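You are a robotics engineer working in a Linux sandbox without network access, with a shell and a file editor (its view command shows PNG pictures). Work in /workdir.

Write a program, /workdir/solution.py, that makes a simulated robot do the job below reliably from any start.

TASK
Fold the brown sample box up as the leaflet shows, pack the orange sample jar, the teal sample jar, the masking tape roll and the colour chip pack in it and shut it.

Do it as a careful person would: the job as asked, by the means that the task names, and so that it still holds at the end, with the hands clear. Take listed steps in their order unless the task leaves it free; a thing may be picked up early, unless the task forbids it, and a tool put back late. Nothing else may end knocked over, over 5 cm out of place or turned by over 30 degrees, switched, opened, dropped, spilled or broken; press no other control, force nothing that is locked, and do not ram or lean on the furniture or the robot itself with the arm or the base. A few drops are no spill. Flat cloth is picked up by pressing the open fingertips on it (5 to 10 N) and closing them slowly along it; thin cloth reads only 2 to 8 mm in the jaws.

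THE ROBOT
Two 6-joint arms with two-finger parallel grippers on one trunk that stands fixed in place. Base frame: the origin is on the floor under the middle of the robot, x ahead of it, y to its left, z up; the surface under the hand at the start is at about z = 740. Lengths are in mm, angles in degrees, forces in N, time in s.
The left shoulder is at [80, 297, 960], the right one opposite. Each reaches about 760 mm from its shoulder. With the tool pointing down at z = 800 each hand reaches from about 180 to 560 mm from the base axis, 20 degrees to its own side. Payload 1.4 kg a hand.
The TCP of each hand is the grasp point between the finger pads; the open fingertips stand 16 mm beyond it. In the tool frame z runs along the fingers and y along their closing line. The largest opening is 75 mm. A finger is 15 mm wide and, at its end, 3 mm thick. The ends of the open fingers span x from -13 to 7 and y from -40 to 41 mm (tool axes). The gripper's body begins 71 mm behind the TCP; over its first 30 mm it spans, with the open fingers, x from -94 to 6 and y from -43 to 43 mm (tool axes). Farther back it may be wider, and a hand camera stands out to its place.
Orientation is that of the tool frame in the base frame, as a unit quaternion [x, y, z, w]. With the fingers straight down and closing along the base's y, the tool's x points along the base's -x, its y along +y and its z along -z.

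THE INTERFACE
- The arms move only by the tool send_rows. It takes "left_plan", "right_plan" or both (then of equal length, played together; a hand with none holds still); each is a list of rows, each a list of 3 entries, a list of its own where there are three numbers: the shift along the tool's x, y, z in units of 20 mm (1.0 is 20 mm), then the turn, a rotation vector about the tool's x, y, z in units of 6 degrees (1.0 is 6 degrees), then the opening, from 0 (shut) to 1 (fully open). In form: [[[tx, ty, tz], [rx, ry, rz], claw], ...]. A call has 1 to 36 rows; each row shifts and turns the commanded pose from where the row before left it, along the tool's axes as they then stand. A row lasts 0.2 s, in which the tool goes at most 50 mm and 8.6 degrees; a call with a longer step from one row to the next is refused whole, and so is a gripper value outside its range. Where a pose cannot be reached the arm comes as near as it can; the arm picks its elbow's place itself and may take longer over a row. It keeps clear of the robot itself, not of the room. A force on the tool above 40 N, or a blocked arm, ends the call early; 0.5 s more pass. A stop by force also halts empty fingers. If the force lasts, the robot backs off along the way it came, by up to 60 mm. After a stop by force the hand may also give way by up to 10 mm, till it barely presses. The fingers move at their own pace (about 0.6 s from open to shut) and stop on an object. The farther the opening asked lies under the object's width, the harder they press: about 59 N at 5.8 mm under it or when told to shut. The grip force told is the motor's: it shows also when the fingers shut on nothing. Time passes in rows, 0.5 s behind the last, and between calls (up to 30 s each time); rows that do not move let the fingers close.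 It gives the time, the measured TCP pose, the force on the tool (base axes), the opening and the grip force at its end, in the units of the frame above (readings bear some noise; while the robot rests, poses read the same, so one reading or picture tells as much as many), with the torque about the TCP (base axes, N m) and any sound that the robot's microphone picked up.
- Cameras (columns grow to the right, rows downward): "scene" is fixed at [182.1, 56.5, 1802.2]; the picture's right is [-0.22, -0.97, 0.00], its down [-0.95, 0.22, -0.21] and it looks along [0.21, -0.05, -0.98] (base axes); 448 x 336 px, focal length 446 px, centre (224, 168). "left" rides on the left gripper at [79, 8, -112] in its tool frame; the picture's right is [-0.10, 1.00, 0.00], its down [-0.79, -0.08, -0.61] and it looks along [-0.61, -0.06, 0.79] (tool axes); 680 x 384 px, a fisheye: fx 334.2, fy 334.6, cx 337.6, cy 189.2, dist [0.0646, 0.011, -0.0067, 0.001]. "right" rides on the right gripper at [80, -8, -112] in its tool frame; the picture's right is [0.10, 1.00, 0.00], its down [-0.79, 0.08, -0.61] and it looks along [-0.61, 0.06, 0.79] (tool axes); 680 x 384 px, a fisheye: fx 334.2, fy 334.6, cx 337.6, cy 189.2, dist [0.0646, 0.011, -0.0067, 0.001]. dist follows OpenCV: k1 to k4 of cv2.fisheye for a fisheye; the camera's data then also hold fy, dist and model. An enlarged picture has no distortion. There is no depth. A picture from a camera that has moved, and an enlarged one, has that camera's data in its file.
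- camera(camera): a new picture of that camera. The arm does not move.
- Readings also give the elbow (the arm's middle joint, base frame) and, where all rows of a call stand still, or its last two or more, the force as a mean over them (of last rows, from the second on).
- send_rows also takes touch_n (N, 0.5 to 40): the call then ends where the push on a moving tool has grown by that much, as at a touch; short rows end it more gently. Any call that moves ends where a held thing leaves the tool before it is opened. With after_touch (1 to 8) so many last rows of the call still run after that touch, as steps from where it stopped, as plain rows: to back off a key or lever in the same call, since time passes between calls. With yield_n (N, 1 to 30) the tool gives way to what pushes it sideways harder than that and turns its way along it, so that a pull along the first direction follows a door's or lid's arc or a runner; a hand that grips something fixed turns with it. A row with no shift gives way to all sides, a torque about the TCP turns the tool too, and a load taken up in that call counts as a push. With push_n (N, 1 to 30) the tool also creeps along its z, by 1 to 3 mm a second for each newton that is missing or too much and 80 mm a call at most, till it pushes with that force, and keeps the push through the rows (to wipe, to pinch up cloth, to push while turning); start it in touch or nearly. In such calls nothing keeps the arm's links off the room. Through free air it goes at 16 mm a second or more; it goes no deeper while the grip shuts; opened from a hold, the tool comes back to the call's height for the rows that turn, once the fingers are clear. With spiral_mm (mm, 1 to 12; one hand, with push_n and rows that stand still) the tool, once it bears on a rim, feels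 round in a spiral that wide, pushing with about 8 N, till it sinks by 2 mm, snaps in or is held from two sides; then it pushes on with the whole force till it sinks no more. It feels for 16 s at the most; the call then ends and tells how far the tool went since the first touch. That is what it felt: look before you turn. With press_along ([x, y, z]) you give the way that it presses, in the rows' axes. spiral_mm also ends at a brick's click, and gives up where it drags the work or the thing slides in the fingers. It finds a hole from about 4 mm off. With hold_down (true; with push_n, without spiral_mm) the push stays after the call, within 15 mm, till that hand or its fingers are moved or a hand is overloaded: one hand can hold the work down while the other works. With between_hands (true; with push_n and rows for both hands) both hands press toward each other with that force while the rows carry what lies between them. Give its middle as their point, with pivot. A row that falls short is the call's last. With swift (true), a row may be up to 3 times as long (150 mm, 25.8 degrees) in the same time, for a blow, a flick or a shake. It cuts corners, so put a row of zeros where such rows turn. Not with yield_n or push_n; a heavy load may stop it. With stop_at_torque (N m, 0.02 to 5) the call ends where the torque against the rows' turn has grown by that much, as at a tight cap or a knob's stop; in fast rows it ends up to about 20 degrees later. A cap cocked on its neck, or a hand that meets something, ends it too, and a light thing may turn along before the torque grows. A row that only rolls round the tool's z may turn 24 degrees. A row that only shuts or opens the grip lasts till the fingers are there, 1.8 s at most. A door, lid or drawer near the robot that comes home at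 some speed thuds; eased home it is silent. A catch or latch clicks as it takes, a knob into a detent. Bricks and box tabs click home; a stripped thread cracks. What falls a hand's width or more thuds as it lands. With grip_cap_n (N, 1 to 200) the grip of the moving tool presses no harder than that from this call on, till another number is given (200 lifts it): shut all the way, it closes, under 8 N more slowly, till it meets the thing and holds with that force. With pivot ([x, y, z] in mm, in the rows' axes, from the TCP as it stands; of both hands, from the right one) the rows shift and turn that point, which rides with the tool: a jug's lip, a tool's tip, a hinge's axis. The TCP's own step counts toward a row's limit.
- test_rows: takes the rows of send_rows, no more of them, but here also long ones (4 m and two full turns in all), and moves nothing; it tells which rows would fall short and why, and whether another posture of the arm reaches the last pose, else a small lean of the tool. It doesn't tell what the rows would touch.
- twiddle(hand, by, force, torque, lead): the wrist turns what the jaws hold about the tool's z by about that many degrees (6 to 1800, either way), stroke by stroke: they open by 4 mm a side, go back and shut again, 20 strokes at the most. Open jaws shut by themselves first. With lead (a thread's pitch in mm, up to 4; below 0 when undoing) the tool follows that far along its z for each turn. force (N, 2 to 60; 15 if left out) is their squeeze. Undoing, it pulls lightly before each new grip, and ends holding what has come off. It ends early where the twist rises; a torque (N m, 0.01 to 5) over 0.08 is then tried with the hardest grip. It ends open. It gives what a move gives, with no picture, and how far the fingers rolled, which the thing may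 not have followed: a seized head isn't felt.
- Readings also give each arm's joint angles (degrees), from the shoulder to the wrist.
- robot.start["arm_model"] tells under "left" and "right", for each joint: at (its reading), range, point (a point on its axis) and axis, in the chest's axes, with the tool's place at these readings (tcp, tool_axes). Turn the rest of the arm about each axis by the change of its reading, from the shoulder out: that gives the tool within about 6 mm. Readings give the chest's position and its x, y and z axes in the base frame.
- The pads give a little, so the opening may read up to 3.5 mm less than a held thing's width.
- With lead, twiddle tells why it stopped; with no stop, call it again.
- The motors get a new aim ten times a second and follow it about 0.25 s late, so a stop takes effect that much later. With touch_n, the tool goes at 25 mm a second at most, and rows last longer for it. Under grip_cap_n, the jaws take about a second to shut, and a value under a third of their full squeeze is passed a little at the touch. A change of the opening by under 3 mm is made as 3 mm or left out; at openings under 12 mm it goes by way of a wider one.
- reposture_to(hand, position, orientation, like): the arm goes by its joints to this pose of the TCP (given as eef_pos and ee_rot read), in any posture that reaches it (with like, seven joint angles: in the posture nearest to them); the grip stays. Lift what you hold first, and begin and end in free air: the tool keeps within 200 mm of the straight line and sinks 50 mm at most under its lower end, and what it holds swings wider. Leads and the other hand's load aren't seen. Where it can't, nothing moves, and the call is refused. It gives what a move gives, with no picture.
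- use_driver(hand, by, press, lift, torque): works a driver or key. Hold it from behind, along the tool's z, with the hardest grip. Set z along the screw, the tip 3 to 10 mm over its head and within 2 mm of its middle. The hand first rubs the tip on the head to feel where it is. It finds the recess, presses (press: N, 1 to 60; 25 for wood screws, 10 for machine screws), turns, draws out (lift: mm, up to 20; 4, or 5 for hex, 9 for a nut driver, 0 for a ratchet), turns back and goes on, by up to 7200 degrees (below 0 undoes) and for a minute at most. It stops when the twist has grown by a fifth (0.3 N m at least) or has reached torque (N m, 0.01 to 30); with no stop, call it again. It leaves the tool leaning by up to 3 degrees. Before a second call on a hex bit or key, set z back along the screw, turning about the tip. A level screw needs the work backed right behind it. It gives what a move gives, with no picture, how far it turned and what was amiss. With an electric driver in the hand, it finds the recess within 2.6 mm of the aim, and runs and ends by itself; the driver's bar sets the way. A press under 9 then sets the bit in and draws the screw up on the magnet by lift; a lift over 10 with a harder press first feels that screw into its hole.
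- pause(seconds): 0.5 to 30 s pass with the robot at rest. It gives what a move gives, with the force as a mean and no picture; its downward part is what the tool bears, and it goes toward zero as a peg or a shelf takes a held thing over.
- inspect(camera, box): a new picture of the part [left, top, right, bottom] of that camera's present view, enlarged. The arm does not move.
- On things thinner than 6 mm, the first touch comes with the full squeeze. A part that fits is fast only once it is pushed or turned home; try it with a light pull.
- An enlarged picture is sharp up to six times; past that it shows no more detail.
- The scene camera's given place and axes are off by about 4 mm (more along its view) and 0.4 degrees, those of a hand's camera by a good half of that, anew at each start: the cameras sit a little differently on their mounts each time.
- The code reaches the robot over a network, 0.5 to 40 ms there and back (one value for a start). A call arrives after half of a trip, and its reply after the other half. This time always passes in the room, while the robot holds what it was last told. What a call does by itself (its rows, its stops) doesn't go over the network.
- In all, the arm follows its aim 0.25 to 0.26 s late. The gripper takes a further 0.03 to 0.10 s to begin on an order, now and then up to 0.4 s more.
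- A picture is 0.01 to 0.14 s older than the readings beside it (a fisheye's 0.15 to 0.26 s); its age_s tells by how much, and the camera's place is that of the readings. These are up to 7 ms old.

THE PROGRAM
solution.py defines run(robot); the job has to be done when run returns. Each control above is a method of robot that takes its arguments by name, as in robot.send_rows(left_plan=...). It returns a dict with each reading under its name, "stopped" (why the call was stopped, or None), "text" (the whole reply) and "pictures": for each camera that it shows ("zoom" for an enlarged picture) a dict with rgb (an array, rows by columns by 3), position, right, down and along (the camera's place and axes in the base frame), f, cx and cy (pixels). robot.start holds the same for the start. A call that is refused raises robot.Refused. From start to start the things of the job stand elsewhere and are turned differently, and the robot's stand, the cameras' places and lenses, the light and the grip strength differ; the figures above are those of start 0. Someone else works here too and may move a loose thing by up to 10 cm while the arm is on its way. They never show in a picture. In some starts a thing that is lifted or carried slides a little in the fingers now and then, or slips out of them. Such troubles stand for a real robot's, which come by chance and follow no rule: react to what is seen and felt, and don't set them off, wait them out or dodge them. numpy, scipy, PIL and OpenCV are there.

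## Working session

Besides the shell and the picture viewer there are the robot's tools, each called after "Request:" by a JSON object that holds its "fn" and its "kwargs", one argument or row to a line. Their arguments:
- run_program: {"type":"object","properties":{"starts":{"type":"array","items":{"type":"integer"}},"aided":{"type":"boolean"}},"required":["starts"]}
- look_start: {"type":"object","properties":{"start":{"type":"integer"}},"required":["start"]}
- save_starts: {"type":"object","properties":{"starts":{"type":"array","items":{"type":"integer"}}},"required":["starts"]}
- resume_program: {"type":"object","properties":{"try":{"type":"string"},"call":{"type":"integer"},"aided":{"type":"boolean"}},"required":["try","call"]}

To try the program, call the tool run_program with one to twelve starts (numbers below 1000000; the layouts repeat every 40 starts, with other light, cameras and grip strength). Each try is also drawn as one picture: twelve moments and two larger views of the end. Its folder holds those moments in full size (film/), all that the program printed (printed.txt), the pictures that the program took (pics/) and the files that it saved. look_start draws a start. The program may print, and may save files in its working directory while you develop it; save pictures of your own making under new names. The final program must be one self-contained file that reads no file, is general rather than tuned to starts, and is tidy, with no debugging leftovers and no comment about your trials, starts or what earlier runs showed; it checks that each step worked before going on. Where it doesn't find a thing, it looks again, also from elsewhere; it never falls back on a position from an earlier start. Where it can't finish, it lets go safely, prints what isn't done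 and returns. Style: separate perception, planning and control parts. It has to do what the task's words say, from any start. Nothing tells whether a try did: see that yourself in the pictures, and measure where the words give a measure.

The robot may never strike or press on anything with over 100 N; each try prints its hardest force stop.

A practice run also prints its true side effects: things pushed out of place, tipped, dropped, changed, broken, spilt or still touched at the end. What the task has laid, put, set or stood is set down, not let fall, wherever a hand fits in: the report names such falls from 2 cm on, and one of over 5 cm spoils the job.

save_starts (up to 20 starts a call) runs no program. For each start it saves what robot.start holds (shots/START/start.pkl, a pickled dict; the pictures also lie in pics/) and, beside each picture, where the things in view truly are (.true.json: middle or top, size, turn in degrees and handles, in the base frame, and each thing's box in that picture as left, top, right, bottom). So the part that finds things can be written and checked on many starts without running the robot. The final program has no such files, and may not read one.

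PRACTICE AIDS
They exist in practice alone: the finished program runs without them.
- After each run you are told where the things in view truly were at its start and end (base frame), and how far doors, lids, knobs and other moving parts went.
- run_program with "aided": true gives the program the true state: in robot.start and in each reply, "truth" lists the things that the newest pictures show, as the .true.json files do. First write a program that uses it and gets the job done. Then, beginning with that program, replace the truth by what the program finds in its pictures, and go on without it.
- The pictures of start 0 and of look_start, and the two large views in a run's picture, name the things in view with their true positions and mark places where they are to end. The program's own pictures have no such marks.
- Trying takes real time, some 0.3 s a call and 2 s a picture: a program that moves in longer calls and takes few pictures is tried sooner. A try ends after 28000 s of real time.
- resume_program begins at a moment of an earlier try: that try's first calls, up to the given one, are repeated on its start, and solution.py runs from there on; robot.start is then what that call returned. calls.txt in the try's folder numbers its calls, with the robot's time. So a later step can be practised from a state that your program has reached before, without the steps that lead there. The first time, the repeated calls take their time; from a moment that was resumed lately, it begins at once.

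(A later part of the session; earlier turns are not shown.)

```bash
cd /workdir; cat fin/d_control.py; cat fin/f_job.py
```

```text
# ---------------------------------------------------------------- control

STIFFNESS = np.array([80, 80, 80, 20, 10, 10.0])
FRICTION = np.array([0.18, 1.1, 0.6, 0.55, 0.6, 0.6])
STRAIGHT = 17.0
EMPTY = 12.0


class Stopped(Failure):
    """An arm met something that it should not have."""


class Dropped(Failure):
    """A thing slipped out of the fingers."""


class Step:
    """A true tool pose, a jaw opening and the wrench that the tool is to exert there."""

    def __init__(self, T, jaws=None, force=(0, 0, 0), at=None, moment=(0, 0, 0), dwell=0):
        lever = np.zeros(3) if at is None else at - T[:3, 3]
        self.T, self.jaws, self.dwell = T, jaws, dwell
        self.presses = at if force[2] < -5 else None
        self.wrench = np.r_[force, np.cross(lever, force) + moment]


class Move:
    """Steps made in one go. Then, in this order, the arm may settle, work its jaws and wait.

    A jerky move is one in which pressing fingertips slide; if that trips the force limit, it is made once more.
    """

    def __init__(self, *steps, stride=25, turn=5, lead=1.0, settle=0, jaws=None, grip=200, wait=0, jerky=False):
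        self.steps = [step if isinstance(step, Step) else Step(step) for step in steps]
        self.stride, self.turn, self.lead, self.jerky = stride, turn, lead, jerky
        self.settle, self.jaws, self.grip, self.wait = settle, jaws, grip, wait


class Arm:
    """Turns true tool poses into rows for one soft arm: its aim leads the goal by the joints' give and friction."""

    def __init__(self, hand, start):
        self.hand = hand
        self.update(start)
        self.calibration = Calibration(hand, inv(self.read) @ View(start['pictures'][hand]).T)
        self.view = self.calibration.correct(start['pictures'][hand], OPEN)
        self.jaws, self.adrift, self.load = min(self.width, OPEN), False, None
        self.resync()

    def update(self, reply):
        get = lambda key: reply[f'{self.hand}_{key}']
        self.read = pose(get('eef_pos'), Rotation.from_quat(get('ee_rot')).as_matrix())
        self.width, self.posture = get('width'), list(get('joint angles'))

    def resync(self):
        self.aim, self.goal, self.trim = self.read, Step(self.at), np.zeros(6)

    @property
    def at(self):
        return chain(self.hand, joints(self.hand, self.read) + self.calibration.offset)

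    def room(self, T):
        return room(self.hand, T, self.calibration.offset)

    def command(self, q, wrench):
        q = q - self.calibration.offset + self.trim + np.degrees(joint_torques(self.hand, q, wrench) / STIFFNESS)
        q[2] = max(q[2], STRAIGHT)
        return chain(self.hand, np.clip(q, *LIMITS.T))

    def aims(self, move):
        aims, last = [], joints(self.hand, self.goal.T)
        for step in move.steps:
            self.jaws = self.jaws if step.jaws is None else float(np.clip(step.jaws, 0, OPEN))
            far, angle = gap(self.goal.T, step.T)
            push = np.linalg.norm(step.wrench[:3] - self.goal.wrench[:3])
            count = int(np.ceil(max(far / move.stride, angle / move.turn, push / 5, 0.1)))
            shares = np.arange(1, count + 1) / count
            if move.settle and step is move.steps[-1] and far > 12:
                shares = np.r_[shares * (far - 9), far - 6, far - 3, far] / far
            for s in shares:
                q = joints(self.hand, blend(self.goal.T, step.T, s))
                self.trim = np.clip(self.trim + 3 * (q - last), -move.lead * FRICTION, move.lead * FRICTION)
                aims.append((self.command(q, (1 - s) * self.goal.wrench + s * step.wrench), self.jaws))
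                last = q
            aims += aims[-1:] * step.dwell
            self.goal = step
        return aims

    def correction(self):
        """Aims that overcome the friction which keeps the joints short of the goal."""
        q = joints(self.hand, self.goal.T)
        error = q - joints(self.hand, self.at)
        held = joints(self.hand, self.aim) - joints(self.hand, self.read)
        way = np.sign(error)
        self.trim = np.where(abs(error) > 0.08, way * np.maximum(0.85 * FRICTION, way * held), 0.5 * held)
        return [(self.command(q, self.goal.wrench), self.jaws)] * 2

    def rows(self, aims):
        """Up to a call's worth of rows, each with its aim and the number of aims reached by then."""
        rows, last = [], self.aim
        for index, (T, jaws) in enumerate(aims):
            far, angle = gap(last, T)
            count, first = int(np.ceil(max(far / 48, angle / 8.3, 0.1))), last
            for s in np.arange(1, count + 1) / count:
                aim = blend(first, T, s)
                D, last = inv(last) @ aim, aim
                row = [(D[:3, 3] / 20).tolist(), (rotvec(D[:3, :3]) / 6).tolist(), jaws / OPEN]
                rows.append((row, aim, index + int(s == 1)))
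        return rows[:36]


class Rig:
    """Both arms, the cameras and the microphone."""

    def __init__(self, robot):
        self.robot, self.clicks = robot, 0
        self.arms = {hand: Arm(hand, robot.start) for hand in SIDE}

    def call(self, control, **arguments):
        try:
            reply = getattr(self.robot, control)(**arguments)
        except self.robot.Refused as refusal:
            for arm in self.arms.values():
                arm.goal = Step(arm.at)
            raise Stopped(f'{control} was refused: {refusal}')
        if 'left_eef_pos' in reply:
            for arm in self.arms.values():
                arm.update(reply)
        self.clicks += sum(line.count('click') for line in reply['text'].split('\n') if line.startswith('heard'))
        return reply

    def send(self, arm, aims, **options):
        """Plays aims. A stop takes both arms' aims back to where they are; a change in the grip is no reason to end."""
        other = next(other for other in self.arms.values() if other is not arm)
        while aims:
            rows, targets, done = zip(*arm.rows(aims))
            reply = self.call('send_rows', **{arm.hand + '_plan': list(rows)}, **options)
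            stopped = reply['stopped'] or ('would meet' in reply['text'] and 'it would have met the robot') or ''
            arm.adrift |= bool(stopped) or 'out of reach' in reply['text']
            eased_grip = 'held thing left' in stopped
            if arm.load and eased_grip:
                self.call('pause', seconds=2)
            dropped = arm.load and arm.width < EMPTY
            if dropped or stopped and not eased_grip:
                arm.resync()
            else:
                arm.aim = arm.read if stopped else targets[-1]
            if reply['stopped']:
                self.restore(other, keep=eased_grip or f'({other.hand} hand)' not in reply['text'])
            if dropped:
                thing, arm.load = arm.load, None
                raise Dropped(f'the {thing.name} slipped out of the fingers')
            if stopped and not eased_grip:
                raise Stopped(f'the {arm.hand} arm was stopped: {stopped}')
            row = re.search(r'stopped in row (\d+)', reply['text'])
            aims = aims[min(done[int(row[1]) - 1 if row else -1], len(aims) - 1) if stopped else done[-1]:]

    def restore(self, arm, keep):
        """After the other arm's stop, an arm that was holding the box presses again."""
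        pressing, arm.aim, arm.adrift = arm.aim, arm.read, True
        if keep and arm.goal.wrench.any():
            self.send(arm, [(blend(arm.read, pressing, 0.5), arm.jaws), (pressing, arm.jaws)])
        else:
            arm.resync()

    def make(self, arm, move):
        self.send(arm, arm.aims(move))
        for _ in range(3 if move.settle else 0):
            if gap(arm.at, arm.goal.T)[0] > move.settle:
                self.send(arm, arm.correction())
        if move.jaws is not None:
            arm.jaws, arm.load = float(move.jaws), None
            self.send(arm, [(arm.aim, arm.jaws)], grip_cap_n=move.grip)
        if move.wait:
            self.call('pause', seconds=move.wait)

    def perform(self, hand, *moves):
        for move in moves:
            try:
                self.make(self.arms[hand], move)
            except Stopped:
                if not move.jerky:
                    raise
                self.make(self.arms[hand], move)

    def anchor(self, hand):
        """In free air: gives the arm a known aim again after it fell short of one."""
        arm = self.arms[hand]
        if arm.adrift:
            T = arm.read
            self.call('reposture_to', hand=hand, position=T[:3, 3].tolist(), like=arm.posture,
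                      orientation=Rotation.from_matrix(T[:3, :3]).as_quat().tolist())
            arm.resync()
            arm.aim, arm.adrift = T, False

    def look(self, camera):
        """A view taken once the arms have come to rest, without what they hide."""
        self.call('pause', seconds=0.9)
        picture, own = self.call('camera', camera=camera)['pictures'][camera], self.arms.get(camera)
        view = own.calibration.correct(picture, own.width) if own else View(picture)
        for arm in self.arms.values():
            if arm.load:
                view.hide(apply(arm.at, [[0, 0, 8]]), 0.65 * arm.load.length)
            if arm is not own:
                elbow, wrist = linkage(arm.hand, joints(arm.hand, arm.at))[1][2:4]
                view.hide(hand_points(arm.at, arm.width), 11)
                view.hide(np.linspace(elbow, wrist, 10), 40)
        return view


# ---------------------------------------------------------------- the job

ROUGH_TURNS = ((0, 0, 0), (55, 0, 20), (-55, 0, -20), (0, -25, 0), (0, 20, 0))
FINE_TURNS = ((0, 0, 35), (0, 0, -35), (90, 0, -30), (-90, 0, 30), (90, 15, 20), (-90, 15, -20), (20, -20, 0))


class Job:
    def __init__(self, robot):
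        self.rig = Rig(robot)
        self.arms = self.rig.arms
        self.scene = View(robot.start['pictures']['scene'])
        self.box = self.table = None
        self.things = things_to_pack()

    # ------------------------------------------------------------ moving and looking

    def other(self, hand):
        return self.arms['left' if hand == 'right' else 'right']

    def go(self, hand, T, jaws=OPEN):
        """Takes a hand through free air to a pose; false if it was stopped on the way."""
        arm = self.arms[hand]
        self.rig.anchor(hand)
        try:
            self.rig.perform(hand, route(arm, self.box, T, None if arm.load else jaws))
        except Stopped:
            self.withdraw(hand)
            return False
        self.rig.anchor(hand)
        return True

    def park(self, hand):
        if gap(self.arms[hand].goal.T, PARK[hand])[0] > 30:
            self.go(hand, PARK[hand])

    def withdraw(self, hand):
        """Stops pressing, lets go of the box and backs away."""
        arm = self.arms[hand]
        for aside in (0, 30, 30):
            T = arm.at
            with contextlib.suppress(Stopped):
                return self.rig.perform(hand, Move(T, lead=0, jaws=None if arm.load else min(arm.width + 20, OPEN)),
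                                        Move(eased(hand, pose(30 * Z + aside * SIDE[hand] * Y) @ T @ pose(-40 * Z)), stride=15))
        raise Failure(f'the {hand} hand is caught')

    def rating(self, plan):
        return plan.rating(self.arms[plan.hand].calibration.offset)

    def best(self, plans):
        return max(plans, key=self.rating)

    def act(self, planner, *arguments):
        """Carries out the best of a planner's plans, after a last look from where it begins, and gives it if that worked."""
        for _ in range(3):
            plan = self.best(planner(self.box, *arguments))
            hand, arm = plan.hand, self.arms[plan.hand]
            if plan.room(arm.calibration.offset) < -2:
                raise Failure(f'the {hand} arm cannot reach the box where it lies')
            if self.go(hand, plan.steps[0].T, plan.steps[0].jaws):
                fit = Sight(self.rig.look(hand)).refine(self.box, spread=MEASURED, radii=(12, 8, 5, 3, 2))
                if len(fit.found) < 20:
                    return self.carry_out(plan)
                if fit.share() > 0.55:
                    plan.shift(fit.box.B @ inv(self.box.B))
                    return self.carry_out(plan)
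            if self.other(hand).goal.wrench.any():
                break
            self.observe(hand)
        return None

    def carry_out(self, plan):
        try:
            self.rig.perform(plan.hand, *plan.moves)
        except Stopped:
            self.withdraw(plan.hand)
            return None
        self.box = self.box.changed(**plan.outcome)
        return plan

    def work(self, forecast, planner, *arguments):
        """Acts, after moving the box if it lies badly for that."""
        self.make_room(lambda box: [planner(box, *arguments)], forecast)
        return self.act(planner, *arguments)

    def observe(self, hand, *loose, **ranges):
        """Measures the box's place and its loose creases; after a picture that is unclear or surprises, also from elsewhere."""
        arm, used, earlier, angles = self.arms[hand], [], [], {}
        loose = list(dict.fromkeys([*ranges, *loose]))
        way = lambda T: unit(apply(T, arm.calibration.mount[:3, 3]) - self.box.at(0, 0))
        for attempt in range(5):
            if attempt == 2 and not earlier and not self.other(hand).goal.wrench.any():
                self.overlook()
            looks = plan_looks(arm, self.box, self.other(hand), loose)
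            looks = [T for T in looks if all(way(T) @ way(U) < cos(25) for U in used)] or looks[attempt:]
            if not looks:
                break
            used.append(looks[0])
            self.go(hand, looks[0])
            sight = Sight(self.rig.look(hand))
            fit = sight.locate(self.box, loose, ranges, earlier)
            if fit.firm:
                self.box = self.box.changed(box_pose(*fit.box.place))
                earlier.append((sight, fit.box.B))
                clear = {name: fit.box.angles[name] for name in loose if fit.spread(name) < 3 and fit.share(name) > 0.5}
                expected = all(name in clear and abs(clear[name] - self.box.angles[name]) < 8 for name in ranges)
                angles = clear if expected or len(earlier) > 1 else angles
                if expected or len(earlier) == 3 or all(name in angles for name in ranges):
                    break
        if not earlier:
            raise Failure('the box could not be made out')
        self.box = self.box.changed(**angles)

    def overlook(self):
        """Finds the box anew with the scene camera."""
        for hand in SIDE:
            self.park(hand)
        brown, self.scene = self.scene.brown, self.rig.look('scene')
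        self.scene.brown = brown
        sight = Sight(self.scene)
        self.box = sight.seek_place(sight.seek_place(self.box, 200, 50, 4), 15, 5, 1.5)

    def calibrate(self, hand, turns, doubt):
        """Looks at the flat blank with the wrist turned in several ways."""
        arm, views = self.arms[hand], []
        calibration = arm.calibration
        calibration.begin(self.box, doubt)
        for turn in turns:
            known = len(calibration.samples)
            for T in plan_looks(arm, self.box, self.other(hand), turns=[turn], heights=(100, 130) if known > 1 else (160,))[:1]:
                self.go(hand, T)
                views.append(self.rig.look(hand))
                sight = Sight(views[-1])
                fit = sight.locate_flat(self.box, known < 2)
                if fit.share() < 0.6:
                    fit = sight.locate_flat(self.box, known >= 2)
                if fit.share() > 0.6:
                    if known > 2 and gap(fit.box.B, self.box.B)[0] > 20:
                        calibration.begin(fit.box, 20)
                    self.box = calibration.add(views[-1], fit)
                    arm.goal = Step(arm.at)
        for view in views:
            view.T = chain(hand, view.q + calibration.offset) @ calibration.mount
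        return views

    def make_room(self, now, soon=lambda box: []):
        """Moves the box, if need be, to where the arms can do all that one forecast lists, and much of another."""
        turnable = max(self.box.angles['near'], self.box.angles['far']) > 60
        for _ in range(3):
            B = choose_place(self.box, self.table, now(self.box), soon(self.box), self.arms, turnable)
            if B is None:
                return
            self.release('left')
            self.release('right', park=False)
            if self.act(plan_carry if turnable else plan_drag, B):
                self.box = self.box.changed(B)
            self.observe('right', 'near', 'far')

    def release(self, hand, park=True):
        arm = self.arms[hand]
        if arm.at[2, 3] < TABLE + 75 or arm.goal.wrench.any():
            self.withdraw(hand)
        if park:
            self.park(hand)

    def let_go(self):
        for hand in (*SIDE, *SIDE):
            with contextlib.suppress(Failure):
                self.release(hand)

    # ------------------------------------------------------------ the steps

    def survey(self):
        self.box = find_blank(self.scene)[0]
        self.park('left')
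        views = self.calibrate('right', ROUGH_TURNS, 12)
        if len(self.arms['right'].calibration.samples) < 3:
            for hand in SIDE:
                self.park(hand)
            self.box = find_blank(self.rig.look('scene'))[0]
            views += self.calibrate('right', ROUGH_TURNS, 12)
        self.park('right')
        self.table = Table(views + [self.scene, self.rig.look('scene')])
        self.scene.brown = self.scene.card_colour(find_blank(self.scene)[0])
        self.make_room(forecast_walls, lambda box: [plan_crease(box, 'near')])
        self.calibrate('right', FINE_TURNS, 5)
        self.park('right')
        self.calibrate('left', ROUGH_TURNS + FINE_TURNS[:4], 2)
        self.park('left')
        if min(len(arm.calibration.samples) for arm in self.arms.values()) < 4:
            raise Failure('the blank could not be made out')
        self.observe('right')

    def stand(self, forecast, name, least, held):
        """Folds a panel that lies on the table until it rests at an angle."""
        for _ in range(9):
            angle = self.box.angles[name]
            if angle >= least:
                return
            if angle < 12:
                self.work(forecast, plan_crease, name)
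            elif angle < 45 or held < 135:
                self.work(forecast, plan_stand, name, held)
            elif self.work(forecast, plan_overfold, name, held):
                held, least = held + 6, least - 1.5
            self.observe('right', *branch(name), **{name: (-4, 112)})
        if self.box.angles[name] < least - 4:
            raise Failure(f'the {name} panel would not stay up')

    def fold_sides(self):
        for side in ('far', 'near'):
            self.stand(forecast_walls, side, 86, 148)

    def fold_ears(self):
        self.stand(forecast_ears, 'inner', 12, 43)
        for ear in EARS:
            for held in (146, 146, 149, 152, None):
                self.observe('right', *branch(PANELS[ear][0]), **{ear: (-44, 120)})
                if self.box.angles[ear] >= (80 if held else 75):
                    break
                if not held:
                    raise Failure(f'the {ear} would not stay in')
                self.work(forecast_ears, plan_ear, ear, held)

    def pinned(self, planner):
        """The left hand acts while the right one holds the box down."""
        self.make_room(lambda box: [plan_pin(box), planner(box)], forecast_front)
        self.park('right')
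        self.observe('left')
        self.park('left')
        if self.act(plan_pin):
            self.act(planner)
        self.release('left')
        self.release('right', park=False)

    def fold_front(self):
        """Raises the front wall, rolls it over the ears and presses it till both of its tabs have clicked."""
        clicks = self.rig.clicks
        for _ in range(8):
            if self.box.angles['front'] < 38:
                self.pinned(plan_raise_front)
            elif self.box.angles['front'] < 80 or self.box.angles['inner'] < 165:
                self.pinned(plan_roll_over)
            else:
                self.work(forecast_front, plan_lock)
            self.observe('right', *EARS[:2], front=(0, 96), inner=(0, 184))
            if self.rig.clicks >= clicks + 2 and self.box.angles['front'] > 84:
                self.box = self.box.changed(**{**DOUBLED, 'inner': 180})
                return
        raise Failure('the front wall did not lock')

    def fold_wings(self):
        for wing in ('far wing', 'near wing'):
            self.stand(forecast_wings, wing, 85, 149)

    def fold_flap(self):
        self.stand(forecast_wings, 'flap', 48, 100)

    def raise_lid(self):
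        for _ in range(3):
            self.make_room(forecast_lid)
            self.park('right')
            self.observe('left')
            if self.act(plan_hold) and self.arms['left'].width > 4:
                self.observe('right', 'lid', 'flap', 'back')
                for _ in range(2):
                    if self.box.angles['back'] < 28:
                        self.act(plan_lift_lid)
                        self.observe('right', 'lid', 'flap', back=(0, 70))
                if self.box.angles['back'] > 20:
                    self.act(plan_push_lid)
            self.release('left')
            self.observe('right', 'flap', back=(0, 80), lid=(-5, 30))
            if self.box.angles['back'] + self.box.angles['lid'] > 45:
                return
        raise Failure('the back wall would not stay up')

    def notice(self, hand, things, middle, reach):
        """Takes a picture from where a hand is, notes where it shows things, and gives those."""
        view, seen = self.rig.look(hand), []
        for thing in things:
            merit, T = seek_thing(view, thing, self.box, middle, reach)
            if merit > 0.66:
                thing.T = T
                seen.append(thing)
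        return seen

    def find(self, thing):
        """Looks for a thing where it was last, on the tray, in the box, and where the scene camera suggests."""
        tray = np.r_[self.table.tray.mean(0), TABLE]
        places = [tray, self.box.at(0, 0)] if thing.T is None else [thing.T[:3, 3], tray, self.box.at(0, 0)]
        for yaw in (0, 70, -70):
            for place in places:
                poses = ((hand, look_pose(arm, self.box, place, (yaw, 0, 0), (150, 100, 200))) for hand, arm in self.arms.items())
                for hand, T in itertools.islice(((hand, T) for hand, T in poses if T is not None), 1):
                    self.park(self.other(hand).hand)
                    self.go(hand, T)
                    if thing in self.notice(hand, [each for each in self.things if each is thing or each.T is None], place, 160):
                        return
            self.overlook()
            places = [seek_thing(self.scene, thing, self.box, (tray + self.box.at(0, 0)) / 2, 330)[1][:3, 3], *places[:3]]
        raise Failure(f'the {thing.name} was not found')

    def grips(self, thing):
        """The best plan to pick a thing up for each hand and pitch."""
        others = [other for other in self.things if other is not thing]
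        return {(hand, pitch): self.best(plan_pick(self.box, hand, thing, pitch, others)) for hand in SIDE for pitch in PITCHES}

    def forecast_packing(self, box, things):
        for thing in things:
            ratings = {grip: self.rating(plan) for grip, plan in self.grips(thing).items()}
            yield [plan for (hand, pitch), rating in ratings.items() if rating >= min(3, max(ratings.values()))
                   for plan in plan_place(box, hand, thing, pitch, ())]

    def transfer(self, thing):
        """Picks a thing up, unless it is no longer where it was seen, and sets it down in the box."""
        others, grips, seen = [other for other in self.things if other is not thing], self.grips(thing), thing.T
        placing = lambda hand, pitch: self.best(plan_place(self.box, hand, thing, pitch, others))
        hand, pitch = max(grips, key=lambda grip: min(self.rating(grips[grip]), self.rating(placing(*grip))))
        arm, plan = self.arms[hand], grips[hand, pitch]
        self.park(self.other(hand).hand)
        if not (self.go(hand, plan.steps[0].T, plan.steps[0].jaws) and self.notice(hand, [thing], seen[:3, 3], 50)):
            return
        if max(gap(seen, thing.T)) > 20:
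            return
        plan.shift(thing.T @ inv(seen))
        if not self.carry_out(plan) or arm.width < EMPTY:
            return
        arm.load = thing
        try:
            for _ in range(3):
                if arm.load:
                    self.act(plan_place, hand, thing, pitch, others)
        except Dropped:
            pass
        finally:
            if arm.load:
                self.go(hand, plan.steps[0].T)
                self.rig.perform(hand, *set_down(thing, plan.steps[1].T)[1:])
        thing.T = pose([*apply(arm.at, TIP * Z)[:2], TABLE + CARD])
        return self.notice(hand, [thing], thing.T[:3, 3], 60)

    def pack(self):
        for thing in self.things:
            if thing.T is None:
                self.find(thing)
        for index, thing in enumerate(self.things):
            for _ in range(6):
                if thing.lies_in(self.box):
                    break
                self.make_room(lambda box: self.forecast_packing(box, self.things[index:]))
                if not self.transfer(thing):
                    self.find(thing)
            if not thing.lies_in(self.box):
                raise Failure(f'the {thing.name} could not be put in the box')
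        self.park('left')

    def tuck_flap(self, right):
        """With the lid held ajar, the left hand bends the tuck flap in till its edge is inside the front wall."""
        arm, v = self.arms['left'], 76
        self.box = right.box.changed(back=90, lid=90 - AJAR)
        stop = arm.goal.T
        self.rig.perform('left', Move(stop, lead=0), Move(pose(35 * self.box.B[:3, 1] + 10 * Z) @ stop, wedge(self.box, 140, z=66)),
                         Move(wedge(self.box, 122), stride=10))
        self.watch_flap((35, 95))
        frame = self.box
        self.rig.perform('left', Move(wedge(frame, 105), stride=8, settle=1.5), Move(wedge(frame, 88, 1.5), stride=4))
        for _ in range(5):
            self.rig.perform('left', Move(wedge(frame, v, 3), stride=3))
            excess = self.watch_flap((70, 120)) - 72
            if excess < 2:
                return True
            v -= min(excess, 6)
        return False

    def watch_flap(self, angles):
        """Gives how far forward the flap's edge is, as the left hand's camera shows it."""
        fit = Sight(self.rig.look('left')).locate(self.box, ['back', 'lid', 'flap'], {'lid': (55, 90), 'flap': angles})
        if fit.share() < 0.4:
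            raise Stopped('the tuck flap could not be made out')
        self.box = fit.box
        return fit.box.flap_tip()[1]

    def shut(self):
        for _ in range(4):
            self.make_room(forecast_closing)
            self.park('right')
            right = self.act(plan_backstop) and self.act(plan_lower_lid)
            if right:
                with contextlib.suppress(Stopped):
                    if self.tuck_flap(right):
                        self.rig.perform('right', right.later[0])
                        self.watch_flap((70, 120))
                        T, v = self.arms['left'].goal.T, self.box.B[:3, 1]
                        self.rig.perform('left', Move(pose(8 * v + 8 * Z) @ T, pose(25 * v + 50 * Z) @ T, stride=6))
                        self.rig.perform('right', right.later[1])
                    self.rig.perform('right', right.later[2])
            self.let_go()
            self.box = self.box.changed(back=89, lid=92, flap=87)
            self.observe('right', 'flap', back=(40, 94), lid=(10, 100))
            if self.box.is_shut():
                return
        raise Failure('the lid would not stay shut')

    def steps(self):
        return [(self.survey, 'finding the blank'), (self.fold_sides, 'folding the sides up'),
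                (self.fold_ears, 'folding the ears in'), (self.fold_front, 'locking the front wall'),
                (self.fold_wings, 'folding the wings'), (self.fold_flap, 'folding the tuck flap'),
                (self.raise_lid, 'raising the back wall'), (self.pack, 'packing the things'), (self.shut, 'shutting the lid')]

    def attempt(self, step):
        """Does a step; if it fails, lets go and takes it up once more from what the pictures then show."""
        try:
            step()
        except Failure:
            self.let_go()
            if self.table:
                self.observe('right', *HINGES)
            step()


def run(robot):
    job = Job(robot)
    steps = job.steps()
    for index, (step, _) in enumerate(steps):
        try:
            job.attempt(step)
        except Failure as failure:
            print(f'Stopped because {failure}. Not done: ' + ', '.join(name for _, name in steps[index:]) + '.')
            break
    job.let_go()
```

```bash
cd /workdir; cat fin/e_planning.py
```

```text
# ---------------------------------------------------------------- planning: the hand's way through the room

PARK = {'left': pose([270, 450, 1000], rot(Y, -15) @ DOWN), 'right': pose([250, -520, 1020], rot(Y, -15) @ DOWN)}


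def outward(hand, point):
    """Level direction from an arm's shoulder to a point."""
    return unit([point[0] - 60, point[1] - 300 * SIDE[hand], 0])


def leant(hand, T, lean):
    """The pose with its fingers pointing farther away from the shoulder, their tips kept."""
    tip = apply(T, [0, 0, TIP])
    return about(tip, np.cross(outward(hand, tip), Z), lean) @ T


def eased(hand, T):
    """The pose, leant as far as reaching it takes."""
    return next((leant(hand, T, lean) for lean in range(0, 50, 2) if solve_arm(hand, leant(hand, T, lean))[1] > 2), T)


def route(arm, box, T, jaws):
    """A move through free air to a pose, high enough to pass the box."""
    hand, A = arm.hand, arm.goal.T
    for clear in (90, 140, 190, 240, 290):
        up, over = (eased(hand, pose([*P[:2, 3], max(P[2, 3], TABLE + TIP + clear)], P[:3, :3])) for P in (A, T))
        first, last = joints(hand, up), joints(hand, over)
        across = []
        for s in np.linspace(0, 1, int(abs(last - first).max() / 8) + 3)[1:]:
            across.append(chain(hand, (1 - s) * first + s * last))
            across[-1][2, 3] = max(across[-1][2, 3], (1 - s) * up[2, 3] + s * over[2, 3])
        if box.clearance(np.array([hand_points(P, OPEN) for P in across])) > 12:
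            break
    steps = [Step(up, dwell=int(up[2, 3] > A[2, 3] + 5))] + [Step(P, jaws) for P in across]
    steps[-1].dwell = 1
    return Move(*steps, Step(eased(hand, T), dwell=1), stride=35, turn=8)


class Plan:
    """Moves of one hand that begin in free air, and some kept for later.

    `touches` are the panels that it is meant to meet, `outcome` the angles at which it should leave creases.
    """

    def __init__(self, hand, box, moves, touches=(), cost=0.0, outcome=(), things=(), later=()):
        self.hand, self.moves, self.later, self.cost = hand, moves, later, cost
        self.steps = [step for move in (*moves, *later) for step in move.steps]
        self.poses = np.array([step.T for step in self.steps])
        self.box, self.touches, self.outcome, self.things = box, touches, dict(outcome), things

    def swept(self):
        """Points on the hand all along the moves."""
        points, width = [], OPEN
        for move in self.moves:
            for step in move.steps:
                width = width if step.jaws is None else step.jaws
                points.append(hand_points(step.T, width))
            width = width if move.jaws is None else move.jaws
        return np.concatenate(points)

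    def shortfall(self):
        """How much nearer than is safe the hand comes to other panels and things."""
        return max(0, 3 - self.box.clearance(self.swept, self.touches), *(3 - thing.clearance(self.swept) for thing in self.things))

    def footprint(self):
        """Points round the part of the table that the hand comes down to."""
        low = np.r_[self.swept[self.swept[:, 2] < TABLE + 15], [self.box.at(0, 0)]]
        return low[np.unique([np.argmax(low @ [cos(way), sin(way), 0]) for way in range(0, 360, 45)])]

    def shift(self, D):
        self.box = self.box.changed(D @ self.box.B)
        for step in self.steps:
            step.T = D @ step.T

    def room(self, offset, shifts=np.eye(4)):
        """Room that the arm has along the plan, also if the box stood shifted."""
        poses = shifts[..., None, :, :] @ self.poses
        aims = poses + np.array([pose(2.5 * step.wrench[:3]) - np.eye(4) for step in self.steps])
        return np.minimum(room(self.hand, poses, offset), (body_clearance(aims) - 8) / 2).min(-1)

    def rating(self, offset, shifts=np.eye(4)):
        free = self.room(offset, shifts)
        return np.where(free > 0, np.minimum(free, 12), 3 * free - 20) - self.cost - 2 * self.shortfall


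def look_pose(arm, box, target, turn, heights):
    """A pose in which a hand's camera sees a point between the fingers, or None if there is none with that turn."""
    hand, mount, (yaw, pitch, roll) = arm.hand, arm.calibration.mount, turn
    for height, lean in itertools.product(heights, (0, 12, 24, 36, -12)):
        R = rot(Z, bearing(*outward(hand, target)[:2])) @ rot(Y, -lean) @ rot(Z, yaw) @ DOWN @ rot(X, roll) @ rot(Y, pitch)
        ray, eye = R @ [-sin(27), 0, cos(27)], R @ (mount[:3, 3] - TIP * Z)
        T = tip_pose(target - eye + ray * (TABLE + height + eye[2] - target[2]) / min(ray[2], -0.3), R)
        if arm.room(T) > 6 and (T @ mount)[0, 3] > PLATFORM and box.clearance(hand_points(T, OPEN)) > 25:
            return T
    return None


def plan_looks(arm, box, other, loose=(), turns=None, heights=(100, 160, 220)):
    """Poses from which a hand's camera measures the box well, best first."""
    hand, view, prior = arm.hand, copy.copy(arm.view), foreknowledge(loose, ADRIFT if turns else LEVEL)
    poses = box.poses()
    middle = lambda name: apply(poses[name], [*np.mean(PANELS[name][3], 0), 0])
    targets = [middle(name) for name in ('base', 'back', loose[0] if loose else 'front')]
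    weights = np.array([1, 1, 1, 3, 3, 3] + [0.5 * (name in loose) for name in HINGES])
    found = []
    for target, turn in itertools.product(targets, turns or itertools.product((-90, -45, 0, 45, 90), (-20, 0, 22), (0,))):
        T = look_pose(arm, box, target, turn, heights)
        if T is None or gap(T, other.goal.T)[0] < 260:
            continue
        view.T = T @ arm.calibration.mount
        J = Marks(view, box, every=3).jacobian()
        doubt = np.sqrt(weights @ np.diag(np.linalg.inv(2 * J.T @ J + prior)))
        found.append((doubt + 0.001 * abs(joints(hand, T) - joints(hand, arm.goal.T)).max(), T))
    return [T for _, T in sorted(found, key=lambda entry: entry[0])]


def rate_places(box, table, tasks, arms, shifts):
    """How well the arms could do all of some tasks, each a list of plans, if the box were shifted in given ways."""
    rating = np.full(len(shifts), 12.0)
    for plans in tasks:
        low = moved(plans[0].footprint(), shifts)
        pressed = moved(np.array([box.at(0, 0)] + [step.presses for step in plans[0].steps if step.presses is not None]), shifts)
        trespass = np.max([table.edge + 20 - pressed[..., 0].min(1), 12 - abs(low[..., 0].min(1) - table.edge),
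                           table.trespass(low)], 0).clip(0)
        rating = np.minimum(rating, np.max([plan.rating(arms[plan.hand].calibration.offset, shifts) for plan in plans], 0) - trespass / 2)
    return rating


def choose_place(box, table, now, soon, arms, turnable):
    """A better place for the box if the tasks to be done now call for one, with an eye to those that come soon."""
    def trespass(shifts):
        corners = box.corners()
        low = corners[corners[:, 2] < TABLE + 45]
        return np.max([table.edge + 3 - moved(corners[:4], shifts)[..., 0].min(1), table.right + 10 - moved(corners, shifts)[..., 1].min(1),
                       table.trespass(moved(np.r_[low, (low + np.roll(low, 1, 0)) / 2], shifts))], 0).clip(0)

    now, stay = [list(plans) for plans in now], np.eye(4)[None]
    present = (rate_places(box, table, now, arms, stay) - trespass(stay) / 2)[0]
    if present > 7:
        return None
    turns = np.arange(-30, 31, 5) if turnable else box.place[2:]
    places = np.array(list(itertools.product(np.arange(300, 540, 10), np.arange(-340, -40, 10), turns)))
    shifts = np.array([box_pose(*place) for place in places]) @ inv(box.B)
    outside = trespass(shifts)
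    places, shifts, outside = (column[outside < outside.min() + 10] for column in (places, shifts, outside))
    rating = rate_places(box, table, now, arms, shifts) - outside / 2
    outlook = rate_places(box, table, [list(plans) for plans in soon], arms, shifts).clip(-30, 9)
    best = np.argmax(rating + 0.3 * outlook - abs(places - box.place) @ [0.01, 0.01, 0.03])
    return box_pose(*places[best]) if rating[best] > present + 3 else None


def plan_drag(box, B):
    """Both fingertips press on the base and slide the box over the table; that cannot turn it."""
    shift, press = B[:3, 3] - box.B[:3, 3], 14
    slide = 0.62 * press * shift / (np.linalg.norm(shift) + 3)
    for spot, yaw, lean in itertools.product(((0, 0), (-25, -25), (-25, 25)), (0, 90, 180, -90), (0, 20)):
        point = box.at(*spot, CARD / 2)
        R = box.B[:3, :3] @ rot(Z, yaw) @ DOWN
        R = max((R @ rot(Y, way * lean) for way in (1, -1)), key=lambda R: R[:, 2] @ outward('right', point))
        first, last = tip_pose(point, R), tip_pose(point + shift, R)
        pushed = lambda T, force, dwell=0: Step(T, None, force - press * Z, apply(T, TIP * Z), dwell=dwell)
        yield Plan('right', box, [
            Move(Step(pose(65 * Z) @ first, 60)),
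            Move(pose(4 * Z) @ first, settle=2),
            Move(pushed(first, 0), lead=0),
            Move(pushed(first, slide), pushed(last, slide, 2), stride=12),
            Move(pushed(last, 0), last, pose(65 * Z) @ last)], ['base'], cost=lean / 5)


def grasp_pose(box, name, point, camera, lean=0):
    """Hand that comes down the face of a standing panel to take it between the pads."""
    P = box.poses()[name]
    normal = P[:3, 2]
    return tip_pose(apply(P, [*point, 0]), axes(-Z + normal * normal[2], camera * np.cross(Z, normal)) @ rot(Y, lean))


def plan_carry(box, B):
    """Takes a standing side between the pads and slides and turns the box by it."""
    for (side, su), v, camera, lean in itertools.product((('near', -1), ('far', 1)), (0, -30), (1, -1), (0, 15, -15)):
        if box.angles[side] > 60:
            T = grasp_pose(box, side, (su * 124, v), camera, lean)
            way = [blend(box.B, B, s) @ inv(box.B) @ T for s in (0.25, 0.5, 0.75, 1)]
            yield Plan('right', box, [
                Move(Step(T @ pose(-45 * Z), 36)), Move(T, settle=2, jaws=0),
                Move(*way, stride=12, turn=3, settle=2, jaws=36), Move(way[-1] @ pose(-45 * Z))],
                branch(side), abs(lean) / 5 + abs(v) / 30)


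# ---------------------------------------------------------------- planning: folds

class Section:
    """Finger poses in a cut across a level crease: a runs inward from it, roll leans the hand inward."""

    def __init__(self, box, name, along, camera, pitch=0):
        self.c, self.k = box.crease(name, along)
        self.n = np.cross(self.k, Z)
        _, point, axis, outline = PANELS[name]
        self.length = ((np.array(outline) - point) @ np.cross(Z, axis)[:2]).max()
        self.R = rot(self.n, pitch) @ axes(-Z, camera * self.k)
        self.inner = np.sign(self.R[:, 1] @ self.n)

    def spot(self, a, z=0.0):
        return self.c + a * self.n + (CARD / 2 + z) * Z

    def hand(self, tip, roll, width):
        """The pose with the inner fingertip at a point; for the outer one, give a negative width."""
        return tip_pose(tip, rot(self.k, roll) @ self.R, self.inner * width / 2)

    def stand(self, a, roll, width, z=0.0):
        return self.hand(self.spot(a, z), roll, width)

    def on_panel(self, angle, radius, off=0.0):
        return self.c + rot(self.k, angle) @ (off * Z - radius * self.n)

    def edge(self, angle):
        return self.length * cos(angle), self.length * sin(angle)


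def sections(box, name):
    """The cuts at which the right hand may take a panel, each with its cost."""
    along = -238 if 'wing' in name else 0 if name in ('near', 'far') else -15
    for camera, pitch in itertools.product((1, -1), (0, 10, -10)):
        yield Section(box, name, along, camera, pitch), abs(pitch) / 2


def pinch(cut, angle, roll, press, moment):
    """One fingertip sits in the crease, the other takes the panel's edge, and the hand rolls inward."""
    lean, flat = -2.8, angle < 8
    reach, height = cut.edge(angle)
    wide, width = min(OPEN, reach + 15), cut.edge(angle - lean)[0] - 4.5
    at = cut.spot(-10 if angle < 4 else 3)
    jaws = lambda r: width - 3.2 * flat * (int(r > 5) + int(r > 22))
    return width, [
        Move(Step(cut.stand(9, lean, wide, height + 22), wide)),
        Move(cut.stand(9, lean, wide, 3), stride=12, settle=1.5),
        Move(Step(cut.stand(9, lean, wide), None, -18 * Z, at, dwell=1), lead=0),
        Move(Step(cut.stand(-1, lean, width + 2), None, -18 * Z + 2 * cut.n, at), lead=0, jaws=width, jerky=True),
        Move(*(Step(cut.stand(-2.5, r, width + 2), jaws(r), -press * Z + 3 * cut.n, cut.spot(-2.5), cut.k * moment * min(1, r / 23))
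               for r in np.linspace(0, roll, 7)[1:]), turn=4, lead=0.7)]


def plan_crease(box, name):
    """Gives a flat panel its first bend."""
    for (cut, cost), roll in itertools.product(sections(box, name), (41, 35)):
        width, moves = pinch(cut, box.angles[name], roll, 18, 350)
        moves[-1].wait = 4
        moves.append(Move(Step(cut.stand(-2.5, 0.7 * roll, width + 16), width + 16, -5 * Z, cut.spot(-2.5), dwell=2),
                          cut.stand(5.5, 0.5 * roll, width + 24, 12), Step(cut.stand(7, 0, OPEN, 50), OPEN), turn=4))
        yield Plan('right', box, moves, branch(name) + lineage(name)[1:2], cost + (41 - roll), {name: rest_angle(roll + 2)})


def sprung_back(box, name, held):
    """The angles after a panel was held over; far over, a side's ears are bent back by the blank."""
    return {name: rest_angle(held) - 2, **{ear: min(box.angles[ear], 135 - held) for ear in branch(name) if ear in EARS}}


def plan_stand(box, name, held):
    """Closes a pinch on a bent panel into a clamp, and holds it over toward an angle."""
    angle, moment = box.angles[name], 300
    for (cut, cost), last in itertools.product(sections(box, name), {held - 90, min(held - 90, 42), min(held - 90, 28)}):
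        roll = min(25, last)
        width, moves = pinch(cut, angle, roll, 16, moment)
        depth = cut.edge(angle + 2.5)[1]
        steps = [Step(cut.stand(-2.5, roll, width + 2), width, -4 * Z, cut.spot(-2.5), cut.k * moment)]
        for w in (35, 22, 12, 3):
            turned = roll + bearing(w, depth) + np.degrees(np.arcsin(CARD / np.hypot(w, depth)))
            radius = cut.length - np.sqrt(w * w + depth * depth - CARD ** 2)
            steps.append(Step(cut.hand(cut.on_panel(turned, radius, CARD / 2), roll, w), 0, -3 * Z, cut.c, cut.k * moment))
        steps[-1].dwell = 3
        clamp = lambda r, out=0: cut.hand(cut.on_panel(90 + r, radius + out), r, 0)
        rest = max(rest_angle(90 + last) - 90, -8)
        moves += [Move(*steps, stride=30),
                  Move(*(Step(clamp(r), 0, -4 * Z, cut.c, cut.k * moment) for r in np.linspace(roll, last, 4)[1:]), wait=10),
                  Move(*(Step(clamp(r), 0, -2 * Z, cut.c) for r in np.linspace(last, rest, 5)[1:]), jaws=50),
                  Move(clamp(rest, 45))]
        short = held - 90 - last
        yield Plan('right', box, moves, branch(name) + lineage(name)[1:2], cost + 4 * (short > 0) + short / 10, sprung_back(box, name, 90 + last))


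def plan_overfold(box, name, held):
    """One fingertip pins the parent while the other pushes the standing panel over toward it."""
    press = 24
    for (cut, cost), roll in itertools.product(sections(box, name), (41, 36, 30)):
        a = min(58, cut.length + 8, 70 - cut.edge(box.angles[name])[0])
        pin, radius = cut.spot(a), a * sin(roll) / sin(135 - roll)

        def touch(angle):
            d = cut.on_panel(angle, radius, 1) - pin
            return bearing(-d @ cut.n, d[2]), np.linalg.norm(d)

        last = touch(135)[1] - 3
        moves = [
            Move(Step(cut.stand(a, 3, OPEN, cut.length + 8), OPEN)),
            Move(cut.stand(a, 3, OPEN, 3), stride=15, settle=1.5),
            Move(Step(cut.stand(a, 3, OPEN), None, -press * Z, pin), lead=0),
            Move(*(Step(cut.stand(a, r, OPEN), None, -press * Z + 7 * r / roll * cut.n, pin, cut.k * 4 * r)
                   for r in np.linspace(3, roll, 4)[1:]), turn=4, lead=0.7),
            Move(*(Step(cut.stand(a, roll, w - 2), w, -press * Z + 9 * cut.n, pin, cut.k * 150)
                   for w in np.linspace(OPEN, last, int((OPEN - last) / 3.5) + 1)[1:]))]
        for r, w in (touch(angle) for angle in np.linspace(135, held, 3)[1:]):
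            moves.append(Move(Step(cut.stand(a, r, w), w - 3, -(press + 4) * Z + 9 * cut.n, cut.spot(radius + 5), dwell=2), turn=2))
        moves[-1].wait = 10
        moves.append(Move(*(Step(cut.stand(a, r, w), w, -press * Z, pin) for r, w in ((roll, last + 4), (30, 52), (25, 62), (20, OPEN))),
                          Step(cut.stand(a, 5, OPEN), OPEN, -10 * Z, pin), cut.stand(a, 3, OPEN, 5), cut.stand(a, 3, OPEN, 70)))
        yield Plan('right', box, moves, branch(name) + lineage(name)[1:2], cost + (41 - roll) / 2, sprung_back(box, name, held))


def plan_ear(box, name, held):
    """Clamps an ear from above and twists it round its crease, then sets its side upright again."""
    side, start, press = PANELS[name][0], box.angles[name], 7
    su, sv = np.sign(np.mean(PANELS[name][3], 0))
    c, k = box.crease(name)
    middle = box.at(su * 85, sv * 30)
    for camera, lean, ahead in itertools.product((1, -1), (0, 12, -12), (0, 10, 20)):
        T = grasp_pose(box, name, (su * 124, sv * 120), camera, lean)
        if T[:3, 0] @ (T[:3, 3] - c) > 0:
            T = grasp_pose(box, name, (su * 124, sv * 130), camera, lean)
        turned = lambda angle, tilt=min(box.angles[side], 87): box.carried(name, T, **{name: angle, side: tilt})
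        first, rest = start + ahead, rest_angle(held)
        yield Plan('right', box, [
            Move(Step(turned(first, box.angles[side]) @ pose([0, 0, -40]), 36 + ahead)),
            Move(turned(first, box.angles[side]), settle=1, jaws=0),
            Move(*(Step(turned(a), 0, -press * Z, middle, k * 90 * (a > first)) for a in np.linspace(first, held, 18)),
                 turn=8, wait=10),
            Move(*(Step(turned(a), 0, -press * Z * (a > rest + 5), middle) for a in np.linspace(held, rest, 6)[1:]), turn=8),
            Move(Step(turned(rest, 95), 0, -5 * Z, dwell=2), jaws=36),
            Move(turned(rest, 92) @ pose([0, 0, -45]))], [name, side], abs(lean) / 4 + ahead / 8, {name: rest - 2})


def plan_pin(box):
    """The shut right hand presses the base to the table."""
    spot = box.at(-20, -58, CARD / 2)
    for lean in (0, 12):
        R = box.B[:3, :3] @ rot(X, 10) @ rot(Y, -lean) @ DOWN
        yield Plan('right', box, [
            Move(Step(tip_pose(spot + 65 * Z, R), 0)),
            Move(tip_pose(spot + 3 * Z, R), settle=1.5),
            Move(Step(tip_pose(spot, R), 0, -25 * Z, spot), lead=0)], ['base'], lean / 4)


def plan_raise_front(box):
    """The left hand's lower finger slips under the tongue and swings it up about the front crease."""
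    for pitch in (10, 0, 20):
        cut = Section(box, 'front', 0, -1, pitch)

        def under(a, z, inward=0, up=0):
            return Step(cut.hand(cut.spot(a, z), -45, -45), 45, inward * cut.n + up * Z, cut.spot(a, z))

        def arc(angle, force=4.5):
            radius = np.interp(angle, (5, 40), (96, 88))
            return under(-radius * cos(angle), radius * sin(angle), force * sin(angle) + cos(angle), force * cos(angle))

        yield Plan('left', box, [
            Move(under(-122, 40)),
            Move(under(-122, 3), settle=1.5),
            Move(under(-97, 3, 1), stride=10),
            Move(*map(arc, (8, 16, 25, 35, 45, 55, 65, 75, 85, 95, 103)), stride=12, wait=8),
            Move(arc(85, 0), arc(70, 0), arc(55, 0), under(-95, 85), under(-115, 95), stride=15)],
            branch('front'), abs(pitch - 10) / 5, {'front': 50})


DOUBLED = {'front': 90, 'inner': 178, 'near': 90, 'far': 90, **dict.fromkeys(EARS[:2], 90)}


def front_cuts(box):
    for along, pitch in ((0, 25), (0, 20), (-15, 30), (-25, 35)):
        yield Section(box, 'front', along, -1, pitch), abs(pitch - 25) / 3


def astride(cut, a, z, roll, width, inward=0, up=0, thick=0):
    """A step of the left hand over the front wall, given by its inner fingertip."""
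    return Step(cut.hand(cut.spot(a, z), roll, max(width, thick)), width, inward * cut.n + up * Z, cut.spot(a, z))


def plan_roll_over(box):
    """The outer finger stands the front wall up while the inner one rolls the top and the inner wall over the ears."""
    path = [(14, 64, -36, 34, 9, -12), (19, 56, -20, 27, 5, -18), (24, 48, -8, 27, 2, -17), (26, 40, -3, 27, 2, -15),
            (25, 30, 0, 27, 0, -12), (18, 22, 0, 20, 0, -8), (10, 20, 0, 12, 0, -6)]
    for cut, cost in front_cuts(box):
        moves = [Move(astride(cut, -85, 120, -45, 40)), Move(astride(cut, -70, 55, -45, 40), settle=1.5),
                 Move(astride(cut, -43, 55, -45, 40, 1), astride(cut, -8, 64, -45, 40, 4), astride(cut, 4, 68, -45, 40, 9, -5),
                      stride=8, turn=4)]
        moves += [Move(astride(cut, *point), stride=8, turn=4) for point in path]
        moves += [Move(astride(cut, 9, 20, 0, 12), jaws=26),
                  Move(astride(cut, 17, 26, 0, 26), astride(cut, 17, 70, 0, 26), astride(cut, -15, 85, -5, 26))]
        yield Plan('left', box, moves, branch('front') + ['base', *EARS[:2]], cost, DOUBLED)


def plan_lock(box):
    """The shut right hand presses on top of the doubled wall until its tabs click into the base."""
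    ridge = box.at(0, 81.5, 56)
    for camera, yaw, roll in itertools.product((90, -90), (0, 25, -25), (0, 12, 24)):
        T = tip_pose(ridge, box.B[:3, :3] @ rot(Y, -roll) @ rot(Z, camera + yaw) @ DOWN)
        yield Plan('right', box, [
            Move(Step(pose(45 * Z) @ T, 0)), Move(pose(4 * Z) @ T, settle=1),
            *(Move(Step(T, 0, -force * Z, ridge), lead=0) for force in (14, 22, 30)),
            Move(T, pose(45 * Z) @ T)], branch('front') + list(EARS[:2]), abs(yaw) / 10 + roll / 10, {**DOUBLED, 'inner': 180})


# ---------------------------------------------------------------- planning: the lid

AJAR = 22


def plan_hold(box):
    """The left hand clamps the front wall and keeps the box on the table."""
    for cut, cost in front_cuts(box):
        T = cut.hand(cut.spot(3.4, 25), 0, 0)
        yield Plan('left', box, [Move(Step(T @ pose(-45 * Z), 40)), Move(T, settle=1.5, jaws=0),
                                 Move(Step(T, 0, -8 * Z), lead=0)], branch('front') + list(EARS[:2]), cost)


def plan_lift_lid(box):
    """Takes the tuck flap between the pads and swings the lid and the back wall up by it."""
    for camera, lean, top in itertools.product((1, -1), (0, 10, -10, 20, -20), (84, 76, 68)):
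        T = grasp_pose(box, 'flap', (-10, -326), camera, lean)
        swung = lambda angle: box.carried('flap', T, back=angle)
        rest = rest_angle(top) - 5
        yield Plan('right', box, [
            Move(Step(T @ pose(-40 * Z), 36)), Move(T, settle=1.5, jaws=0),
            Move(*map(swung, np.linspace(box.angles['back'], top, 12)[1:]), wait=10),
            Move(*map(swung, np.linspace(top, rest, 5)[1:]), jaws=36), Move(swung(rest) @ pose(-40 * Z))],
            branch('back'), abs(lean) / 10 + (84 - top) / 3, {'back': rest})


def plan_push_lid(box):
    """The shut right hand pushes the lid from behind, till the back wall stands and the lid's own crease has given."""
    def behind(total, radius=135, force=0, off=0):
        P = box.changed(back=min(total, 90), lid=max(total - 90, 0)).poses()['lid']
        tip, tilt = apply(P, [0, -139.3 - radius, -3.5 - off]), np.interp(total, (70, 90, 110, 130), (55, 50, 40, 30))
        return Step(tip_pose(tip, box.B[:3, :3] @ rot(X, tilt) @ rot(Y, -pitch) @ DOWN), 0, force * P[:3, 2], tip)

    start = box.angles['back'] + box.angles['lid']
    for pitch in (20, 10, 30):
        yield Plan('right', box, [
            Move(behind(start - 3, 215, off=12)),
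            Move(behind(start - 3, 175, off=4), behind(start), stride=15),
            Move(*(behind(total, force=2) for total in np.linspace(start, 122, 8)[1:]), stride=15, wait=10),
            Move(*map(behind, (110, 90, 70, 52)), behind(48, 215, off=12), stride=15)],
            branch('back'), abs(pitch - 20) / 5, {'back': 50, 'lid': 5})


def plan_backstop(box):
    """The left hand's lower fingertip stands on the table and its upper one keeps the box from sliding."""
    for pitch in (20, 10, 30):
        cut = Section(box, 'front', 0, -1, pitch)
        foot = cut.spot(-50, -CARD)
        T = cut.hand(foot, -45, -60)
        yield Plan('left', box, [
            Move(Step(pose(40 * Z - 25 * cut.n) @ T, 60)), Move(pose(3 * Z) @ T, stride=12, settle=1.5),
            Move(Step(T, 60, -14 * Z, foot), lead=0)], branch('front'), abs(pitch - 20) / 5)


def corner(box, pitch, opening, push=1.0, back=0):
    """The open right hand astride the lid's crease: its upper tip on the lid, its lower one behind the back wall."""
    P, v = box.changed(back=90, lid=90 - opening).poses()['lid'], box.B[:3, 1]
    upper = apply(P, [0, -139.3 - 62, -CARD / 2])
    across = upper - box.at(0, -88.5, 40)
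    R = (box.B[:3, :3] @ rot(X, min(bearing(across @ v, across[2]), 58))
         @ rot(Y, -pitch - np.interp(opening, (20, 70), (0, 10))) @ DOWN)
    return Step(tip_pose(upper - back * v, R, np.sign(R[:, 1] @ v) * (OPEN / 2 + 1)), OPEN, 6.1 * push * P[:3, 2], upper)


def plan_lower_lid(box):
    """Folds the lid down till the tuck flap hangs over the front wall; later it goes on in two stages and lets go."""
    behind = -86.6 - apply(inv(box.B) @ box.poses()['lid'], [[0, -139.3, 0], [0, -235, 0]])[:, 1].min()
    away = pose(30 * Z - 15 * box.B[:3, 1])
    for pitch in (10, 20, 0):
        at = functools.partial(corner, box, pitch)
        low = at(90, 0, behind + 8)
        yield Plan('right', box, [
            Move(Step(low.T @ pose(-80 * Z), OPEN)), Move(low, stride=15),
            Move(*map(at, (90, 75, 60, 45, 32)), at(AJAR, 0.6), stride=10, settle=2)],
            branch('back') + ['near', 'far', *EARS], abs(pitch - 10) / 5, later=[
                Move(at(16), at(10, 1.3), stride=5), Move(at(5, 1.3), at(0, 1.5), stride=5, wait=10),
                Move(at(0, 0), away @ at(0).T, away @ away @ away @ at(0).T, stride=6)])


def wedge(box, v, force=0, z=60):
    """The shut left hand with its inner face upright before the tuck flap."""
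    tip = box.at(0, v + 3, z)
    return Step(Section(box, 'front', 0, -1, 20).hand(tip, -20, 0), 0, -force * box.B[:3, 1], tip)


def plan_wedge(box):
    yield Plan('left', box, [Move(wedge(box, 125, z=64)), Move(wedge(box, 74, 3))], list(PANELS))


# ---------------------------------------------------------------- planning: packing

PITCHES = (0, 20, 26, 32, -10)
GENTLE = 12


def grip_cost(hand, pitch):
    return max(pitch / 15, -pitch / 7) + 2 * (hand == 'right')


def grip_pose(thing, pitch):
    """The hand round a thing, closing across its width."""
    R = rot(Y, -pitch) @ DOWN
    return thing.T @ pose(13 * Z - R @ [-3, 0, TIP - 8], R)


def plan_pick(box, hand, thing, pitch, others):
    for turn in range(0, 360, 20 if thing.round else 180):
        T = grip_pose(thing.placed(thing.T @ pose(R=rot(Z, turn))), pitch)
        yield Plan(hand, box, [Move(Step(pose(60 * Z) @ T, thing.width + 22)), Move(T, stride=15, settle=1.5, jaws=0, grip=GENTLE),
                               Move(Step(pose(60 * Z) @ T, thing.width), stride=15)], ['base'], grip_cost(hand, pitch), things=others)


def set_down(thing, T):
    release = thing.width + 12
    return [Move(pose(75 * Z) @ T), Move(pose(3 * Z) @ T, stride=15, settle=1.5),
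            Move(Step(T, None, -1.5 * Z), lead=0, jaws=release, grip=GENTLE), Move(Step(T, release), pose(75 * Z) @ T, stride=15)]


def plan_place(box, hand, thing, pitch, others):
    for turn in range(0, 360, 20):
        T = grip_pose(thing.placed(box.B @ pose([*thing.spot, CARD / 2], rot(Z, turn))), pitch)
        yield Plan(hand, box, set_down(thing, T), ['base'], grip_cost(hand, pitch), things=others)


# ---------------------------------------------------------------- planning: what the arms will have to reach

def forecast_walls(box):
    up = box.changed(near=89, far=89)
    if box.angles['far'] < 60:
        return [plan_crease(box, 'far'), plan_stand(box.changed(far=18), 'far', 148)]
    return [plan_overfold(up.changed(near=78), 'near', 148), plan_crease(up, 'inner'), *forecast_ears(up)]


def forecast_ears(box):
    return [plan_raise_front(box), *(plan_ear(box, ear, 146) for ear in EARS if box.angles[ear] < 80)]


def forecast_front(box):
    return [plan_pin(box), plan_roll_over(box.changed(front=50))]


def forecast_wings(box):
    up = box.changed(**{'near wing': 88, 'far wing': 88})
    far = [plan_stand(box.changed(**{'far wing': 18}), 'far wing', 149)] * (box.angles['far wing'] < 80)
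    near = [plan_crease(box, 'near wing'), plan_overfold(up.changed(**{'near wing': 78}), 'near wing', 149)] * (box.angles['near wing'] < 80)
    return [*far, *near, plan_crease(up, 'flap'), plan_stand(up.changed(flap=18), 'flap', 100)]


def forecast_lid(box):
    return [plan_hold(box), plan_lift_lid(box), plan_push_lid(box.changed(back=35))]


def forecast_closing(box):
    return [plan_backstop(box), plan_lower_lid(box), plan_wedge(box)]
```

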